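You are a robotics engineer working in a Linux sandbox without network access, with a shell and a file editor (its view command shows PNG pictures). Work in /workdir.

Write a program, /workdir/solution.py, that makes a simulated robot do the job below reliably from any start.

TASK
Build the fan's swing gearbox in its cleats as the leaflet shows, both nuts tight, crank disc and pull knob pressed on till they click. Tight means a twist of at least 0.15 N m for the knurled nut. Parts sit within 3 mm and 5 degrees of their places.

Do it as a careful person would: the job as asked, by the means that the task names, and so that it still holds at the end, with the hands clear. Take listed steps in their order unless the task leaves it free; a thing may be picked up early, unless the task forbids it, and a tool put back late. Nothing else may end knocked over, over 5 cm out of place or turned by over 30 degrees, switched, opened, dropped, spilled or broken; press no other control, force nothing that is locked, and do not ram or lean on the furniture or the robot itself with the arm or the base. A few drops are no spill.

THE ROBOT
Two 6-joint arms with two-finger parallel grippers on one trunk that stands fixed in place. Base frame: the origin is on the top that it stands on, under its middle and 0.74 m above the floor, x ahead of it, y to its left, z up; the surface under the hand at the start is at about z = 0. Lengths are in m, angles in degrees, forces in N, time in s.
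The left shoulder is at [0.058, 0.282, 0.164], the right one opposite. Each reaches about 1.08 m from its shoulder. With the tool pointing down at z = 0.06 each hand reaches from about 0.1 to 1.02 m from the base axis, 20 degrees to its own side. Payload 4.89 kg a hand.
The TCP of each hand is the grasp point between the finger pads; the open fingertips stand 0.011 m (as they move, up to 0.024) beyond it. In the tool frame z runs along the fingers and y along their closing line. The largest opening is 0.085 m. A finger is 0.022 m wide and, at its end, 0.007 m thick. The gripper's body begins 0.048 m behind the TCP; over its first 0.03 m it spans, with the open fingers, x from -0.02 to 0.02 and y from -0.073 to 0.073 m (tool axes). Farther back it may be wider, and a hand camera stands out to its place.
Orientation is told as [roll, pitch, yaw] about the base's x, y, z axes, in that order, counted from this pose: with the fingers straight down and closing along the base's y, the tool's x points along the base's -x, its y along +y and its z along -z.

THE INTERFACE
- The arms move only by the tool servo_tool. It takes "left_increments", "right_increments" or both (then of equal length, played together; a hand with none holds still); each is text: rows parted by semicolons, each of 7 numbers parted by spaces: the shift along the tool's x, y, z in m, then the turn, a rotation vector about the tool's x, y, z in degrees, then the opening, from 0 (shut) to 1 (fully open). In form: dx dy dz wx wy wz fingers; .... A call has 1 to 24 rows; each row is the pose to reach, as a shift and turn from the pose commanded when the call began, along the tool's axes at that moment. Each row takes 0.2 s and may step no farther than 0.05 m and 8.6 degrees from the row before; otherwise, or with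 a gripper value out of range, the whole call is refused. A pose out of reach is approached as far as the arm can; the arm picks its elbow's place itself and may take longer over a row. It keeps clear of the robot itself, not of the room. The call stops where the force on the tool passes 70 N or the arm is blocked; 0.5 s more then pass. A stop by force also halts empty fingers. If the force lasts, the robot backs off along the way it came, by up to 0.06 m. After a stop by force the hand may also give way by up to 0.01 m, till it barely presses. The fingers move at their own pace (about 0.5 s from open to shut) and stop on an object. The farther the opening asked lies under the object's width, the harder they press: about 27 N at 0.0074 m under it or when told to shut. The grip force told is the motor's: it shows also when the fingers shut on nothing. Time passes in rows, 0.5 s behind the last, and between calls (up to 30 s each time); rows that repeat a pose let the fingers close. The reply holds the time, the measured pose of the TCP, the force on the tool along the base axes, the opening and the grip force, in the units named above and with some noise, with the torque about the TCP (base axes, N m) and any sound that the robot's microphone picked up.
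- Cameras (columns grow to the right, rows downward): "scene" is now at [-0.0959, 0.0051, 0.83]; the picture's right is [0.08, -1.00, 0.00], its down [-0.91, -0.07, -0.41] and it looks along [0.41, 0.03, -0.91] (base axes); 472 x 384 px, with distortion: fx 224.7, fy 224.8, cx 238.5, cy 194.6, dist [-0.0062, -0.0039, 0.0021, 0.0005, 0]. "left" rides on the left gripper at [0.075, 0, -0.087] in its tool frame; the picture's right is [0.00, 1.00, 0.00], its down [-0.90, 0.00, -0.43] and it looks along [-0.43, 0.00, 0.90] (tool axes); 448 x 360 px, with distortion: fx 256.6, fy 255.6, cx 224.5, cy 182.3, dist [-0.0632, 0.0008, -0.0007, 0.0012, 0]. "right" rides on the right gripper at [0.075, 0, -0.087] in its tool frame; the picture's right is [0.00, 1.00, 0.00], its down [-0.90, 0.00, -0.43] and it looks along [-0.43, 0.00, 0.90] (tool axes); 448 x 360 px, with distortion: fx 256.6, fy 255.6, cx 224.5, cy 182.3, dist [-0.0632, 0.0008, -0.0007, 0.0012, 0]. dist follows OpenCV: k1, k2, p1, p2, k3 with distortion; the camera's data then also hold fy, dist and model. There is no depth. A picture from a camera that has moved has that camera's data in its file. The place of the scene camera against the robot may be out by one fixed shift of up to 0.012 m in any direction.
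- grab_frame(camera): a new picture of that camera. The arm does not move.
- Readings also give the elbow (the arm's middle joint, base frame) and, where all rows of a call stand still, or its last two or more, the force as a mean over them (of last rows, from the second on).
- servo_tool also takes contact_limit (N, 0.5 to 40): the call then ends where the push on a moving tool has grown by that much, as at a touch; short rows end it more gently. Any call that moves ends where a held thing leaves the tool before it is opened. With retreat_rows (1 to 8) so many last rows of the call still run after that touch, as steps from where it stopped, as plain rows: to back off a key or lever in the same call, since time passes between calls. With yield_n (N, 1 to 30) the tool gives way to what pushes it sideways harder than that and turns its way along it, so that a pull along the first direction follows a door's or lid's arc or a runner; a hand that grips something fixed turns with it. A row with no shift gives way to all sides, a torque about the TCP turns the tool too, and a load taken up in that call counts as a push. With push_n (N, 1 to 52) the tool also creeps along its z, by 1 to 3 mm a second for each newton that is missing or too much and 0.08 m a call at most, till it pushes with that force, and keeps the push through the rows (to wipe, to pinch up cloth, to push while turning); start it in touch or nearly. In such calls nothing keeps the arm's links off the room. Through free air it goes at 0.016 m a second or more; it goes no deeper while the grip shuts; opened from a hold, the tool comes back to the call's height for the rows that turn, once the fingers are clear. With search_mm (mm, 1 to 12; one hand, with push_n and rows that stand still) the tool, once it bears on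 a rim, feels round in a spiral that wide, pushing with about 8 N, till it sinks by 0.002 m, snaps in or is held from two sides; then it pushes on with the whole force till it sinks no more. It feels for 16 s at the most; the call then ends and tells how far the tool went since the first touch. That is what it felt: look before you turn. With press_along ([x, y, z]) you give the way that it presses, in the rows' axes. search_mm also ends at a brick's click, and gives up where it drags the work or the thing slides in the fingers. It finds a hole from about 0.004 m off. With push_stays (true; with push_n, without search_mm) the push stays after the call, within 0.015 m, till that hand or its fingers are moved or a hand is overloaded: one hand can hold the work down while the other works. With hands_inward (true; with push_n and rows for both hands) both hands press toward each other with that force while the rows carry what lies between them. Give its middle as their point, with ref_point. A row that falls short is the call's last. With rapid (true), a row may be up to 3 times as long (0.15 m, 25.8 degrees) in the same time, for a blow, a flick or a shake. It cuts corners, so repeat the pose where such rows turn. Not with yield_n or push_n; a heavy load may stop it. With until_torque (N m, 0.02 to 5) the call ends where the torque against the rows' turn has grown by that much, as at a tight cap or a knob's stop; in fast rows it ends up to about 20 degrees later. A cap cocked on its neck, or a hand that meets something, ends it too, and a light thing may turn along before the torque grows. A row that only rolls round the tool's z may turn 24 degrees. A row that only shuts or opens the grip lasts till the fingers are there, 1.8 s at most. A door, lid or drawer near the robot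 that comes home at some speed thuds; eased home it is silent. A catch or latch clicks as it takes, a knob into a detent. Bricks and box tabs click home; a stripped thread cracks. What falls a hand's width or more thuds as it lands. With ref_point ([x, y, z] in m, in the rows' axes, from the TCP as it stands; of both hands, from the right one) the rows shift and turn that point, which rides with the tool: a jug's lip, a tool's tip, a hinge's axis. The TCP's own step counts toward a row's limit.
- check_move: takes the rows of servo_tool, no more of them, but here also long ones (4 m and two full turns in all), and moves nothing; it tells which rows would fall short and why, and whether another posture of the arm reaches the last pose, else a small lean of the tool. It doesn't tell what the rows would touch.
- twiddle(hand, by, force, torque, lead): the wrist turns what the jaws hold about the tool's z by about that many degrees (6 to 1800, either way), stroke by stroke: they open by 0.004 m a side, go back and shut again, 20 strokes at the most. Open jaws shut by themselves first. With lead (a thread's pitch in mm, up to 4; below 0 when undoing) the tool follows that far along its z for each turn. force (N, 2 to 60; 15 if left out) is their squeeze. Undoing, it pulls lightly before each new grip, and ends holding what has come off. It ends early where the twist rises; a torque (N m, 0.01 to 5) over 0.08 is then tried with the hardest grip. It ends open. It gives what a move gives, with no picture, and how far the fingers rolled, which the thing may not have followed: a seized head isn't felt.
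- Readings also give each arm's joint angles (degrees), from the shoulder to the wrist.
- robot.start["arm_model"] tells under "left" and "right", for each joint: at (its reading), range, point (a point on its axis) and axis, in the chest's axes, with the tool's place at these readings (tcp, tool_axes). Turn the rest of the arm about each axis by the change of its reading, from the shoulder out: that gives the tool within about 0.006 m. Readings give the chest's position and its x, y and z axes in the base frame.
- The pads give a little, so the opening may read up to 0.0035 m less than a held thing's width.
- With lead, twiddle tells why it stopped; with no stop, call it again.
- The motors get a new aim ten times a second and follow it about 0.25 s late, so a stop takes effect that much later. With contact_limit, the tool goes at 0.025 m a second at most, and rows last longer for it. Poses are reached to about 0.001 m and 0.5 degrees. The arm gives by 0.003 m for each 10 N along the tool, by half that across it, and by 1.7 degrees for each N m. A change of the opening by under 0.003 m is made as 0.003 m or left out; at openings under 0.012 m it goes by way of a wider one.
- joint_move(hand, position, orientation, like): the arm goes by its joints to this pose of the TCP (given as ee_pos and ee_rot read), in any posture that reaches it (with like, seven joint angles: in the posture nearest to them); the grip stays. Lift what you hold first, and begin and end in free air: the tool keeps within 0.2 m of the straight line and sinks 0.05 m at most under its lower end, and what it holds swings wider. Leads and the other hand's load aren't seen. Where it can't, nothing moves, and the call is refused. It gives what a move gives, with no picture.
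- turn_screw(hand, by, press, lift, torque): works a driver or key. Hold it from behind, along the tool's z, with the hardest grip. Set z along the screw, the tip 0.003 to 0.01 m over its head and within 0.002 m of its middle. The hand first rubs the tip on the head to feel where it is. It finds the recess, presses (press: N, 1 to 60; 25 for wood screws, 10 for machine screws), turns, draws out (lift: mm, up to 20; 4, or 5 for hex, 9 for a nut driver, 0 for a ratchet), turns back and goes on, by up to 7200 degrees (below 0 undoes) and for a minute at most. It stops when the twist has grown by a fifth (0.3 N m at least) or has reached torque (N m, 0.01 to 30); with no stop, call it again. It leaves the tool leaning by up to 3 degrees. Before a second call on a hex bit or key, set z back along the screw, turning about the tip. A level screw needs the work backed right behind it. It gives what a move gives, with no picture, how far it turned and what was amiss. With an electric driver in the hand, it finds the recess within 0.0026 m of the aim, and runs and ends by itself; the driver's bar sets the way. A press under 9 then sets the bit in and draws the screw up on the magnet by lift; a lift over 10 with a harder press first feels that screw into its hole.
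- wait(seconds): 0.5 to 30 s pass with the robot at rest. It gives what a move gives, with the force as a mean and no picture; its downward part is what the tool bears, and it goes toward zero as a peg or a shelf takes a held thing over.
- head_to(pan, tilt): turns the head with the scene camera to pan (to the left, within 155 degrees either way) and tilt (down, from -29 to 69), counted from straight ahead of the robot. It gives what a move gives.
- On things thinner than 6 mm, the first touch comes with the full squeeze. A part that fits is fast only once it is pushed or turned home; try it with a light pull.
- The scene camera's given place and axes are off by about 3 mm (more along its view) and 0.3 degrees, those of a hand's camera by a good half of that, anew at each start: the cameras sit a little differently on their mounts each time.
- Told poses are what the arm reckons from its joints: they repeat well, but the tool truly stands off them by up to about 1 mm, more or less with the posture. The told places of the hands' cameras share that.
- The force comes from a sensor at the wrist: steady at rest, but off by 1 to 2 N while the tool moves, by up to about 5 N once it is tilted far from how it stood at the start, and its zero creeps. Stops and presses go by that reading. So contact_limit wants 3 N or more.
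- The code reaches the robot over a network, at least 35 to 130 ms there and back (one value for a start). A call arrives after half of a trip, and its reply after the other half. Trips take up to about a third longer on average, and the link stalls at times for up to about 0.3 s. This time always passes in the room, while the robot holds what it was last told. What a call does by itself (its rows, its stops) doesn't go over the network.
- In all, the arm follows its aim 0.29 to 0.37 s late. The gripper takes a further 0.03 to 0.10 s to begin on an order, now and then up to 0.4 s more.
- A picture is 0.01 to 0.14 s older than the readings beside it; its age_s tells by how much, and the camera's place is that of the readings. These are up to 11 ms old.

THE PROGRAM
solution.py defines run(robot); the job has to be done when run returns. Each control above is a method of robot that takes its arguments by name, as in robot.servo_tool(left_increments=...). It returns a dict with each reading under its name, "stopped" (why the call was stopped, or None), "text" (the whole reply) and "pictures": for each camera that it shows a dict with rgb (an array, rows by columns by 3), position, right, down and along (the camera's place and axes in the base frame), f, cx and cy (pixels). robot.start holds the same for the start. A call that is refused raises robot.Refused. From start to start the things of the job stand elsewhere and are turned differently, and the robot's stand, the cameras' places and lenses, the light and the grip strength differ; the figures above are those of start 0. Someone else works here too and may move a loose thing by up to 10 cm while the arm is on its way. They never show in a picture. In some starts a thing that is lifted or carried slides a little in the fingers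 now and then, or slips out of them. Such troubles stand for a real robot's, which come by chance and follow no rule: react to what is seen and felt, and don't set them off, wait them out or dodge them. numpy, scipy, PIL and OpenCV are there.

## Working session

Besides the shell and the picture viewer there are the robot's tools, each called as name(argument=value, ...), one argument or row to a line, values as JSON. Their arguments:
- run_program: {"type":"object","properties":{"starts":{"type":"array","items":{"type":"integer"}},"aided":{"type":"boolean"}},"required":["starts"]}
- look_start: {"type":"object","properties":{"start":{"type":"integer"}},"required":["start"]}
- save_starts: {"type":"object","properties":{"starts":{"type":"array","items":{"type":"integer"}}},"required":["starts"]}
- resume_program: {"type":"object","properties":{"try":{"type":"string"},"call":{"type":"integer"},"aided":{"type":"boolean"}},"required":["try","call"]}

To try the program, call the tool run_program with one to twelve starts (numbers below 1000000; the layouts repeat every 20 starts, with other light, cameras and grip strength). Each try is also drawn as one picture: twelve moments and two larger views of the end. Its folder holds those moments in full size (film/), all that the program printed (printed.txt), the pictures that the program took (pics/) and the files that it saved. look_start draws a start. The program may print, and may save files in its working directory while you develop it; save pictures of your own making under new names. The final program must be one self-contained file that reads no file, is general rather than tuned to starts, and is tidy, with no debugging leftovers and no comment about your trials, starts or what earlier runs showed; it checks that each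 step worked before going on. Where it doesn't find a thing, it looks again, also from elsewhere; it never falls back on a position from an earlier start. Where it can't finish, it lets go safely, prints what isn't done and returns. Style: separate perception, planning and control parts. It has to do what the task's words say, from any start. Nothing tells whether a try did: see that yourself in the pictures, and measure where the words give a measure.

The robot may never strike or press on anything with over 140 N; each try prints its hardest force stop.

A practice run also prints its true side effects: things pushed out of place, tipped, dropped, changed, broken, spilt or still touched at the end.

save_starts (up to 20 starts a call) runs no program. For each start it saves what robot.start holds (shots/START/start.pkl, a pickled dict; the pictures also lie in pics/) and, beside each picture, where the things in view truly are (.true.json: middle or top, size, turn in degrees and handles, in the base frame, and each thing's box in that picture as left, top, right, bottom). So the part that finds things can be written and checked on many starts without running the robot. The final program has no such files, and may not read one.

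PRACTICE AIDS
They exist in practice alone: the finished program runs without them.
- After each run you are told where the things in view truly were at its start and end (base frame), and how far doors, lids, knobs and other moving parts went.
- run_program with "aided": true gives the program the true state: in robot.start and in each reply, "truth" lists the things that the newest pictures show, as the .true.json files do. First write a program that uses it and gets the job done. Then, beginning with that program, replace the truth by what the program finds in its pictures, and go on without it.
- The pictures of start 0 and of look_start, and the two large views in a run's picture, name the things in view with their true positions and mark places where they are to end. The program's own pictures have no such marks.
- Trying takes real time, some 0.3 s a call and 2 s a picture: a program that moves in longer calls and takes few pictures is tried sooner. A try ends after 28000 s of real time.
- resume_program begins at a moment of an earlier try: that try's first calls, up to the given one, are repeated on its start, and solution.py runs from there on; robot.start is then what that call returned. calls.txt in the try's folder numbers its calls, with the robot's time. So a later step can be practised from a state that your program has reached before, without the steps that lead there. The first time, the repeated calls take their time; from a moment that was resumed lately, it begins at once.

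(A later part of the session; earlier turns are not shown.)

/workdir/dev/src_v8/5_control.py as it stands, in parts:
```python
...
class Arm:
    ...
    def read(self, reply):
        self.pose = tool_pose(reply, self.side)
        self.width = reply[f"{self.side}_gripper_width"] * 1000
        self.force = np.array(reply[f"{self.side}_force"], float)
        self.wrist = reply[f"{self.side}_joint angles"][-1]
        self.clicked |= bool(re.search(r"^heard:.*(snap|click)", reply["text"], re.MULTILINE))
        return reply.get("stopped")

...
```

```bash
cd /workdir; cat dev/src/5_control.py dev/src/6_job.py
```

```text
# ======================================================================================================================
# Control
# ======================================================================================================================

MAX_ROWS = 24


def tool_pose(reply, side):
    axes = Rotation.from_euler("xyz", reply[f"{side}_ee_rot"], degrees=True).as_matrix() @ FINGERS_DOWN
    return Pose(axes, np.array(reply[f"{side}_ee_pos"], float) * 1000)


class Arm:
    """One arm with its camera. `aim` is the pose last commanded, `pose` the one last measured."""

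    def __init__(self, robot, side):
        self.robot, self.side = robot, side
        self.sign = 1 if side == "left" else -1
        self.clicked = False
        self.read(robot.start)
        self.aim, self.opening = self.pose, min(self.width, FULLY_OPEN)
        self.links = Linkage(robot.start["arm_model"][side], 1000 * np.array(robot.start["chest position"]))
        self.camera = Camera(robot.start["pictures"][side], self.pose)

    def read(self, reply):
        self.pose = tool_pose(reply, self.side)
        self.width = reply[f"{self.side}_gripper_width"] * 1000
        self.force = np.array(reply[f"{self.side}_force"], float)
        self.wrist = reply[f"{self.side}_joint angles"][-1]
        self.clicked |= bool(re.search(r"^heard:.*(snap|click)", reply["text"], re.MULTILINE))
        return reply.get("stopped")

    def rows(self, poses):
        steps = [self.aim.inverse() @ pose for pose in poses]
        rows = [[*step.p / 1000, *rotation_vector(step.R), self.opening / FULLY_OPEN] for step in steps]
        return {f"{self.side}_increments": ";".join(" ".join(f"{value:.6f}" for value in row) for row in rows)}

    def reaches(self, *poses):
        """Whether the arm can go through these poses in straight lines."""
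        corners = [pose for a, b in zip((self.aim, *poses), poses)
                   for pose in (between(a, b, 1e6)[len(between(a, b, 1e6)) // 2], b)]
        try:
            return "every row is in reach" in self.robot.check_move(**self.rows(corners))["text"]
        except self.robot.Refused:
            return False

    def play(self, poses, **options):
        """Plays the poses as rows and tells why the arm stopped, if it did."""
        for first in range(0, len(poses), MAX_ROWS):
            start, goal = self.aim, poses[first:first + MAX_ROWS][-1]
            stopped = self.read(self.robot.servo_tool(**self.rows(poses[first:first + MAX_ROWS]), **options))
            self.aim = goal
            if stopped and "row's line" in stopped:
                way = unit(goal.p - start.p)
                self.aim = Pose(goal.R, start.p + way * (way @ (self.pose.p - start.p)))
            shift, angle = self.pose.off(self.aim)
            if shift > 4 or angle > 2:
                self.aim = self.pose
            if stopped:
                return stopped
        return None

    def move(self, *goals, step=40.0, rest=1, **options):
        poses = [pose for a, b in zip((self.aim, *goals), goals) for pose in between(a, b, step)]
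        return self.play(poses + poses[-1:] * rest, **options)

    def set_fingers(self, opening):
        self.opening = float(np.clip(opening, 0, FULLY_OPEN))
        self.play([self.aim])

    def settle(self, goal, point=(0, 0, 0)):
        """Goes to the goal and trims the aim, in the steps that the motors take, till a point of the tool is right."""
        if self.move(goal):
            return False
        for _ in range(4):
            twist = np.round(rotation_vector(goal.R @ self.pose.R.T) * 1.4) / 2
            shift = np.round((goal(point) - Pose(turn(*twist) @ self.pose.R, self.pose.p)(point)) * 0.85)
            if not twist.any() and not shift.any():
                break
            self.move(Pose(turn(*twist) @ self.aim.R, self.aim.p + shift))
        return True

    def descend(self, depth, limit, step=1.0):
        """Goes straight down and tells whether something stopped it with a push of `limit`."""
        return bool(self.move(self.aim.shifted(-depth * UP), step=step, contact_limit=limit))

    def rise(self, height, step=5.0):
        return self.move(self.aim.shifted(height * UP), step=step, rest=0)

    def twiddle(self, by, lead, torque, opening):
        """Turns what is between the jaws, then opens them and unwinds the wrist.

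        Gives how far the jaws rolled and the twist that stopped them.
        """
        wrist = self.wrist
        reply = self.robot.twiddle(hand=self.side, by=by, force=15, torque=torque, lead=lead)
        stopped = self.read(reply) or ""
        self.aim, wound = self.pose, self.sign * (self.wrist - wrist)
        self.set_fingers(opening)
        self.play([self.aim @ placed(yaw=roll) for roll in np.linspace(0, wound, int(abs(wound) / ROW_TURN) + 2)[1:]])
        told = re.search(r"([\d.]+) N m", stopped)
        twist = torque if "torque asked for" in stopped else float(told.group(1)) if told else 0.0
        return abs(float(reply.get("fingers rolled", 0))), twist

    def look(self, board):
        picture = self.robot.grab_frame(camera=self.side)["pictures"][self.side]
        return View(picture, self.camera, self.pose.p, self.width, board)


# ======================================================================================================================
# The job
# ======================================================================================================================

NUT_PITCH = 0.8
NUT_TORQUE = 0.25   # N m aimed at
NUT_TIGHT = 0.19    # N m that will do, with a margin over what is asked
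MAX_SLIDE = 2.2     # in the fingers, beyond which a part is set down and taken anew
TRIES = 10
FEELING = [(0, 0), (0, 0), (1, 0), (-1, 0), (0, 1), (0, -1), (2, 1), (-2, -1), (-1, 2), (1, -2), (2, -1), (-2, 1)]


class Builder:
    """Works through the leaflet, one arm at a time; the other waits over its end of the board."""

    def __init__(self, robot):
        self.arms = [Arm(robot, "left"), Arm(robot, "right")]
        self.arm = None
        self.bench = None
        self.frames = {}    # for each arm, where it reckons the cleats to be
        self.held = None    # the load of the working arm
        self.done = []

    # ---- Getting about

    @property
    def floor(self):
        return self.bench.top + HEADROOM

    def route(self, goal):
        """A way to the goal, over everything, that the arm can go; None if there is none."""
        arm, hanging, places = self.arm, hand(round(min(self.arm.width, FULLY_OPEN))).corners, ()
        if self.held:
            hanging = np.vstack([hanging, self.held.pose(self.held.shape.corners)])
            places = detour(self.bench, Body(self.held.shape, goal @ self.held.pose), arm.aim.p, goal.p)
        for way in routes(arm.aim, goal, hanging, self.floor, places):
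            if all(self.bench.has_room(pose, arm.links.elbow(pose)) for pose in way[1:]) and arm.reaches(*way):
                return way
        return None

    def travel(self, goal):
        way = self.route(goal)
        return way is not None and not self.arm.move(*way, step=20 if self.held else 40)

    def open_to(self, opening):
        """Sets the empty fingers, high enough for their tips, which come forward as they close."""
        too_low = self.floor - self.arm.aim(hand(round(opening)).corners)[:, 2].min()
        if too_low > 2:
            self.arm.rise(too_low, step=20)
        self.arm.set_fingers(opening)

    def park(self):
        side = self.bench.cleats.pose.p[1] + self.arm.sign * 300
        if not any(self.travel(Pose(tool_axes(0), np.array([x, side, 300.0]))) for x in (430, 480, 380)):
            raise Unfinished(f"the {self.arm.side} arm cannot get out of the way")

    def use(self, arm):
        if arm is not self.arm:
            if self.arm:
                self.park()
            self.arm = arm
            self.bench.shift_to(self.frames.get(arm, self.bench.cleats.pose))

    @property
    def other_arm(self):
        return self.arms[self.arm is self.arms[0]]

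    def arms_for(self, place):
        """Both arms, first the one on whose side a place lies."""
        return self.arms if place[1] > self.bench.case.pose.p[1] else self.arms[::-1]

    # ---- Looking

    def look(self):
        return self.arm.look(self.bench.spots(8))

    def look_at(self, target, yaws, distance=55, leans=(0, 15, 30)):
        """Pictures of a target from those of the yaws that the arm can reach."""
        if self.arm.opening < FULLY_OPEN:
            self.arm.set_fingers(FULLY_OPEN)
        yaws = sorted(yaws, reverse=tool_yaw(self.arm.aim) > 0)
        return [self.look() for yaw in yaws
                if any(self.travel(pose) for pose in view_poses(target, yaw, distance, self.floor, leans))]

    def survey(self, distance=170):
        """Pictures of the working arm's half of the board."""
        frame, views = self.bench.cleats.pose, []
        toward = self.arm.sign * np.sign(frame.R[1, 0])
        for x, y, yaw in ((70, 50, 0), (100, 160, -30), (210, 140, 40), (225, 45, 0), (160, 40, -60)):
            views += self.look_at(frame([toward * x, y, 0]), [yaw * self.arm.sign], distance, (8, 20, 30))
        return views

    def find_bench(self):
        """Looks down from high up, farther and farther out, till the case shows."""
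        table, views = grid(placed(z=20), (150, 600), (-280, 280), 8), []
        for arm in self.arms:
            arm.set_fingers(FULLY_OPEN)
        for x, y in ((300, 220), (450, 130), (300, 60), (520, 300)):
            for arm in self.arms:
                aside = Pose(tool_axes(0), np.array([430, arm.sign * 290, max(320, arm.pose.p[2])]))
                if arm.reaches(aside):
                    arm.move(aside)
            for arm in self.arms:
                aside, pose = arm.aim, Pose(tool_axes(0, (0, 15, 0)), np.array([x, arm.sign * y, 310.0]))
                if arm.reaches(pose) and not arm.move(pose):
                    views.append(arm.look(table))
                    arm.move(aside)
            pose = find_case(views) if views else None
            if pose:
                return Bench(pose)
        raise Unfinished("the case was not found")

    def feel_board(self):
        """The board's height, by a touch of the shut fingers on a bare spot."""
        arm, bench = self.arm, self.bench
        self.open_to(0)
        for spot in free_spots(bench, bench.case.pose([0, 0, 0]) + [60, arm.sign * 30, 0], 15):
            if self.travel(Pose(tool_axes(0), spot + (fingertip(0) + 40) * UP)):
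                touched = arm.descend(34, 5, step=3) or arm.descend(12, 4, step=0.7)
                height = arm.pose.p[2] - fingertip(0)
                arm.rise(70, step=20)
                if touched and abs(height - bench.level) < 3:
                    return height
        raise Unfinished("the board is not where it seemed")

    def prepare(self):
        """Finds the case and the parts, and calibrates each arm with its camera."""
        self.bench = bench = self.find_bench()
        for arm in self.arms[::-1]:
            self.use(arm)
            views = self.look_at(bench.case.pose([0, 0, 15]), (-70, 0, 70), 90)
            views += self.look_at(bench.case.pose([0, 0, 15]), (0,), 105, (22,))
            bench.shift_to(calibrate(views, bench.case.pose))
            wide = self.survey()
            bench.shift_to(calibrate(views + wide, bench.case.pose))
            bench.discover(wide)
            self.frames[arm] = calibrate(views + wide, bench.case.pose, self.feel_board())
            bench.shift_to(self.frames[arm])
            bench.before = views, bench.case.pose

    def measure(self, step, arm):
        """Measures a loose part from close by, and notes what has moved around it. None if the arm gets no view."""
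        self.use(arm)
        views = self.look_at(self.bench.loose[step].centre, (-50, 0, 50))
        if len(views) < 2:
            return None
        found = self.bench.confirm(views, step) is not None
        self.bench.discover(views)
        return found and step in self.bench.loose

    def locate(self, step):
        """Finds and measures the step's part, searching ever more closely if it is not where it was."""
        bench, surveys = self.bench, 0
        if bench.is_lost(step):
            place = np.array([*bench.dropped[step][:2], bench.level + 15])
            self.use(self.arms_for(place)[0])
            bench.discover(self.look_at(place, (-75, -25, 25, 75)) or [self.look()], step)
        for _ in range(16):
            if step in bench.loose:
                near, far = self.arms_for(bench.loose[step].centre)
                found = self.measure(step, near)
                if found or (found is None and self.measure(step, far)):
                    return
            elif surveys < 6:
                if surveys % 2:
                    self.use(self.other_arm)
                if surveys == 2:
                    bench.dropped.setdefault(step, bench.seat(step).p)
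                bench.discover(self.survey((170, 140, 115)[surveys // 2]), step if surveys >= 2 else None)
                surveys += 1
        raise Unfinished(f"the {step.part.name} was not found")

    def shows_seated(self, step, proud, yaws, fell):
        """Looks at the case and notes where the step's part is. True if on its seat, or at most `proud` over it."""
        bench = self.bench
        views = self.look_at(bench.case.pose([0, 0, 25]), yaws)
        if not views:
            raise Unfinished("the case cannot be looked at")
        bench.loose.pop(step, None)
        bench.fitted.pop(step, None)
        bench.follow_case(views)
        body, seat = bench.on_seat(views, step, fell), bench.seat(step)
        if body is None:
            bench.dropped.setdefault(step, seat.p)
            return False
        shift, angle = body.pose.off(seat.at_height(min(body.pose.p[2], seat.p[2] + proud)))
        right = shift < 2.2 and angle < 4.5
        (bench.fitted if right else bench.loose)[step] = body
        if right:
            bench.before = views, bench.case.pose
        return right

    def sits(self, step, proud=0.0):
        """Whether the part is seen on its seat, at a first look or at a second one from other sides."""
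        fell = self.bench.is_lost(step)
        return any(self.shows_seated(step, proud, yaws, fell) for yaws in ((-50, 0, 50), (-80, -25, 25, 80)))

    # ---- Handling

    def first_in_reach(self, grasps):
        """The first of the grasps whose pick and put the working arm reaches."""
        known = {}

        def in_reach(pose):
            key = tuple(np.round([*pose.p / 10, *pose.R[:2].ravel() * 10]))
            if key not in known:
                known[key] = self.route(pose) is not None
            return known[key]

        return next((grasp for grasp in grasps if in_reach(grasp.pick) and in_reach(grasp.put)), None)

    def holds(self):
        return self.held.grip.fits(self.arm.width)

    def let_go(self, opening):
        self.arm.set_fingers(opening)
        self.held = None
        self.arm.rise(12, step=3)
        self.arm.rise(max(0, self.floor + fingertip(0) - self.arm.pose.p[2]), step=20)

    def still_there(self, step):
        """A last look from over the part, since it may have been moved while the arm was on its way."""
        views, known = [self.look()], self.bench.loose[step]
        others = self.bench.bodies(without=known)
        body = Body(known.shape, known.pose)
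        fit(views, [body], (1, 1, 0.1, 0, 0, 1), others)
        return edge_support(views, body, others) > 0.3 and gap(body.pose.p, known.pose.p) < 2.5 \
            and not has_gone(views, step.part, known)

    def take(self, step, grasp, wary=True):
        """Takes the part and lifts it. False if it was not there to be taken, or did not stay in the fingers."""
        arm, bench, body, grip = self.arm, self.bench, self.bench.loose[step], grasp.grip
        opening = grip.width + grasp.spare
        self.open_to(opening)
        near = backed_off(grasp.pick)
        above = near.shifted(max(1, self.floor - near(hand(round(opening)).corners)[:, 2].min()) * UP)
        if not self.travel(above) or (wary and not self.still_there(step)):
            return False
        touched = arm.move(near, backed_off(grasp.pick, 1), step=3, contact_limit=6)
        if touched or not arm.settle(grasp.pick, grasp.hold.p):
            bench.missed.append(grasp.pick)
            arm.move(near, step=5)
            self.let_go(opening)
            return False
        hold = arm.pose.inverse() @ body.pose
        arm.set_fingers(grip.width - 9)
        if not grip.fits(arm.width):
            bench.missed.append(grasp.pick)
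            self.let_go(max(arm.width + RELEASE_SPARE, opening))
            return False
        if grip.across is not None:  # Flat faces square up between the pads.
            hold = Pose(grasp.hold.R, hold.p)
        self.held = Load(self.look(), step, grip, hold.shifted([0, -hold(grip.pads)[1], 0]))
        del bench.loose[step]
        bench.dropped.pop(step, None)
        return not arm.rise(12, step=3) and not arm.move(arm.aim.shifted(15 * UP)) and self.holds()

    def holds_well(self):
        """Whether the part still sits in the fingers about as it was gripped."""
        return self.holds() and self.held.follow(self.look()) and np.linalg.norm(self.held.slid) < MAX_SLIDE

    def lower(self, step, goal):
        """Lowers the held part onto its seat, feeling round where it does not go in at once."""
        arm, part = self.arm, step.part
        rest = goal.shifted(part.proud * UP)
        over = part.lead - part.proud + 3
        if not self.holds_well() or not self.travel(rest.shifted((over + 8) * UP) @ self.held.pose.inverse()):
            return False
        for x, y in FEELING:
            if not self.holds_well():
                return False
            hold = self.held.pose
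            arm.settle(rest.shifted([x, y, over]) @ hold.inverse(), hold.p)
            unloaded = arm.force[2]
            arm.descend(over + 1.5, part.push, step=0.7 if over < 22 else 1.5)
            left = arm.pose(hold.p)[2] - rest.p[2]
            if left < 1.3 and arm.force[2] - unloaded < part.push:
                return self.holds()
            arm.move(arm.aim.at_height(arm.pose.p[2] + over + 2 - left), step=3)
        return False

    def set_down(self, step, goal):
        """Sets the held part down on the board by touch."""
        arm, hold = self.arm, self.held.pose
        if not self.travel(goal.shifted(25 * UP) @ hold.inverse()) or not self.holds():
            return False
        arm.descend(15, 5, step=3) or arm.descend(18, 4)
        self.bench.loose[step] = Body(step.part.shape, goal)
        if arm.aim.tilt < 150 or not goal.upright:  # Let go like that, it may well topple.
            self.bench.dropped[step] = goal.p
        self.let_go(self.held.grip.width + PICK_SPARE)
        return True

    def put_aside(self, step):
        """Frees the hand, or notes where the part has left it."""
        arm, bench, shape = self.arm, self.bench, step.part.shape
        if self.held and self.holds():
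            pose = arm.pose @ self.held.pose
            axes = turn(z=pose.yaw) if pose.tilt < 40 else pose.R
            spots = free_spots(bench, pose.p + [80, arm.sign * 40, 0], shape.radius)
            if any(self.holds() and self.set_down(step, placed(*spot) @ shape.resting(axes)) for spot in spots):
                return
            if self.holds():
                raise Unfinished(f"there is no place to set the {step.part.name} down")
        if self.held:
            bench.dropped[step] = (arm.pose @ self.held.pose)(shape.centre)
            self.let_go(max(arm.width, self.held.grip.width) + RELEASE_SPARE)

    def move_away(self, step, side):
        """Moves a loose part to a free spot on one side of the case. False if the working arm has no way to do so."""
        bench, body = self.bench, self.bench.loose[step]
        spots = free_spots(bench, bench.case.pose.p + [90, side * 70, 0], body.shape.radius, without=body)
        spots = [spot for spot in spots if self.arms_for(spot)[0].sign == side][:3]
        grasp = self.first_in_reach(moving_grasps(bench, step, spots, side)) if spots else None
        if grasp and not (self.take(step, grasp) and self.set_down(step, grasp.goal)):
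            self.put_aside(step)
        return grasp is not None

    def rearrange(self, step):
        """Makes way for a part that cannot go straight to its seat: moves it to a free spot, or else a neighbour."""
        bench, arm, place = self.bench, self.arm, self.bench.loose[step].centre
        seated = Body(step.part.shape, bench.seat(step))
        side = arm.sign if any(self.route(pose) for pose, _ in holding_poses(seated, step.part.grip)) else -arm.sign
        if self.move_away(step, side):
            return
        near = sorted((gap(body.centre, place) - body.shape.radius, LEAFLET.index(other))
                      for other, body in bench.loose.items() if other is not step)
        options = [(LEAFLET[index], arm) for distance, index in near if distance < 50]
        for other, mover in options + [(step, self.other_arm)]:
            if other in bench.loose and self.measure(other, mover) and self.move_away(other, side):
                if bench.is_lost(other):
                    self.locate(other)
                return
        if step in bench.loose:
            raise Unfinished(f"the {step.part.name} cannot be taken where it lies")

    # ---- Fastening

    def tighten(self, step):
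        """Runs a nut down till it stops against the torque; one that binds early is backed off and started anew."""
        arm, part, seat = self.arm, step.part, self.bench.seat(step)
        width, proud = part.grip.width, self.bench.fitted[step].pose.p[2] - seat.p[2]
        self.open_to(width + PICK_SPARE)
        nut = self.bench.fitted[step]
        grasps = sorted(picks(self.bench, nut, part.grip, holding_poses(nut, part.grip)), key=lambda pick: pick.cost)
        pose = next((grasp.pick for grasp in grasps if self.travel(grasp.pick.shifted(25 * UP))), None)
        tight = False
        if pose and not arm.descend(24, 6, step=3):
            for _ in range(8):
                arm.settle(Pose(pose.R, seat(part.grip.pads) + (proud + fingertip(width) - part.grip.depth) * UP))
                rolled, twist = arm.twiddle(1080, NUT_PITCH, NUT_TORQUE, width + 8)
                proud = max(0.0, proud - rolled / 360 * NUT_PITCH)
                tight = twist >= NUT_TIGHT
                if tight and proud < 2.5:
                    break
                if tight:
                    arm.twiddle(-(part.proud - proud) / NUT_PITCH * 360 - 90, -NUT_PITCH, 2 * NUT_TORQUE, width + 8)
                    proud, tight = part.proud, False
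        self.let_go(width + PICK_SPARE)
        return tight

    def press(self, most):
        """Presses down by short steps till a part clicks, or the push reaches `most`."""
        arm, unloaded = self.arm, self.arm.force[2]
        for _ in range(int(most / 5) + 3):
            if arm.clicked or arm.force[2] - unloaded > most:
                break
            arm.move(arm.aim.shifted(-2 * UP), step=1)
        arm.move(arm.aim.at_height(arm.pose.p[2]), step=2)

    def press_on_top(self, step):
        """Presses a part home with the shut fingertips, beside the crank pin where there is one."""
        arm = self.arm
        top = self.bench.seat(step)([-4, 0, 13.8] if step.part is CRANK_DISC else [0, 0, 30])
        self.open_to(0)
        if self.travel(Pose(tool_axes(wrapped(self.bench.case.pose.yaw + 90, 180)), top + (fingertip(0) + 12) * UP)):
            if arm.descend(14, 5):
                self.press(40)
            arm.rise(30)
        return arm.clicked

    # ---- The steps

    def bring(self, step, wary):
        """One try at bringing a measured part to its seat. A snap fit is pressed before the fingers let it go."""
        part = step.part
        grasp = self.first_in_reach(fitting_grasps(self.bench, step))
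        if grasp is None:
            self.rearrange(step)
        elif self.take(step, grasp, wary) and self.lower(step, grasp.goal):
            if part.fastening == "snap":
                self.press(22)
            self.bench.loose[step] = Body(part.shape, self.bench.seat(step))
            self.let_go(part.grip.width + RELEASE_SPARE)
        else:
            self.put_aside(step)

    def seat_part(self, step):
        """Brings the part to its seat, again and again till it is seen to sit there."""
        bench, part = self.bench, step.part
        for attempt in range(TRIES):
            if not bench.is_near_seat(step):
                self.locate(step)
            self.arm.clicked = False
            self.bring(step, wary=attempt < TRIES / 2)
            if (bench.is_near_seat(step) or bench.is_lost(step)) and self.sits(step, part.proud):
                return
            if self.arm.clicked and part.fastening == "snap":
                raise Unfinished(f"the {part.name} has clicked but does not sit right")
        raise Unfinished(f"the {part.name} would not go on")

    def fasten(self, step):
        """Makes a seated part fast, if it is one that is and has not clicked yet."""
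        part = step.part
        if not part.fastening or (part.fastening == "snap" and self.arm.clicked):
            return
        make_fast = self.tighten if part.fastening == "thread" else self.press_on_top
        if not any(make_fast(step) for _ in range(3)):
            raise Unfinished(f"the {part.name} could not be made fast")
        if not self.sits(step):
            raise Unfinished(f"the {part.name} is fast but does not sit right")

    def build(self):
        self.prepare()
        for step in LEAFLET:
            self.seat_part(step)
            self.fasten(step)
            self.done.append(step)
            print(f"{step.part.name}: fitted")

    def withdraw(self):
        """Leaves the hands empty and clear of the work."""
        if self.held:
            self.put_aside(self.held.step)
        if self.arm:
            self.park()


def run(robot):
    builder = Builder(robot)
    for stage in (builder.build, builder.withdraw):
        try:
            stage()
        except (Unfinished, robot.Refused) as trouble:
            print(f"Stopped: {trouble}.")
    left = [step.part.name for step in LEAFLET if step not in builder.done]
    print("Not done: " + ", ".join(left) + "." if left else "The gearbox is built.")
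```

```bash
cd /workdir; awk 'length>120' dev/src/*.py; sh dev/build.sh; cp -r dev/src dev/src_v9; python - <<'E'
import ast,re
src=''.join(open('/workdir/dev/src/'+f).read() for f in ['1_geometry.py','2_models.py','3_perception.py','4_planning.py','5_control.py','6_job.py'])
t=ast.parse(src)
names=set()
for n in ast.walk(t):
    if isinstance(n,(ast.FunctionDef,ast.ClassDef)): names.add(n.name)
for n in t.body:
    if isinstance(n,ast.Assign):
        for x in n.targets:
            for y in ast.walk(x):
                if isinstance(y,ast.Name): names.add(y.id)
    if isinstance(n,(ast.Import,ast.ImportFrom)):
        for a in n.names: names.add(a.asname or a.name)
for n in sorted(names):
    if len(re.findall(r'\b'+n+r'\b',src))<2: print('unused',n)
E
grep -c INJECT solution.py; tail -5 solution.py
```

```text
unused __call__
unused __matmul__
unused run
0
    global _R; _R=_Log(robot); t=_tm.time(); c=_tm.process_time()
    import io,contextlib
    out=io.StringIO()
    with contextlib.redirect_stdout(out): _run(_R)
    _say(out.getvalue().replace(': fitted\n',', ')); print(out.getvalue().split('fitted\n')[-1],'real %.0f cpu %.0f'%(_tm.time()-t,_tm.process_time()-c))
```

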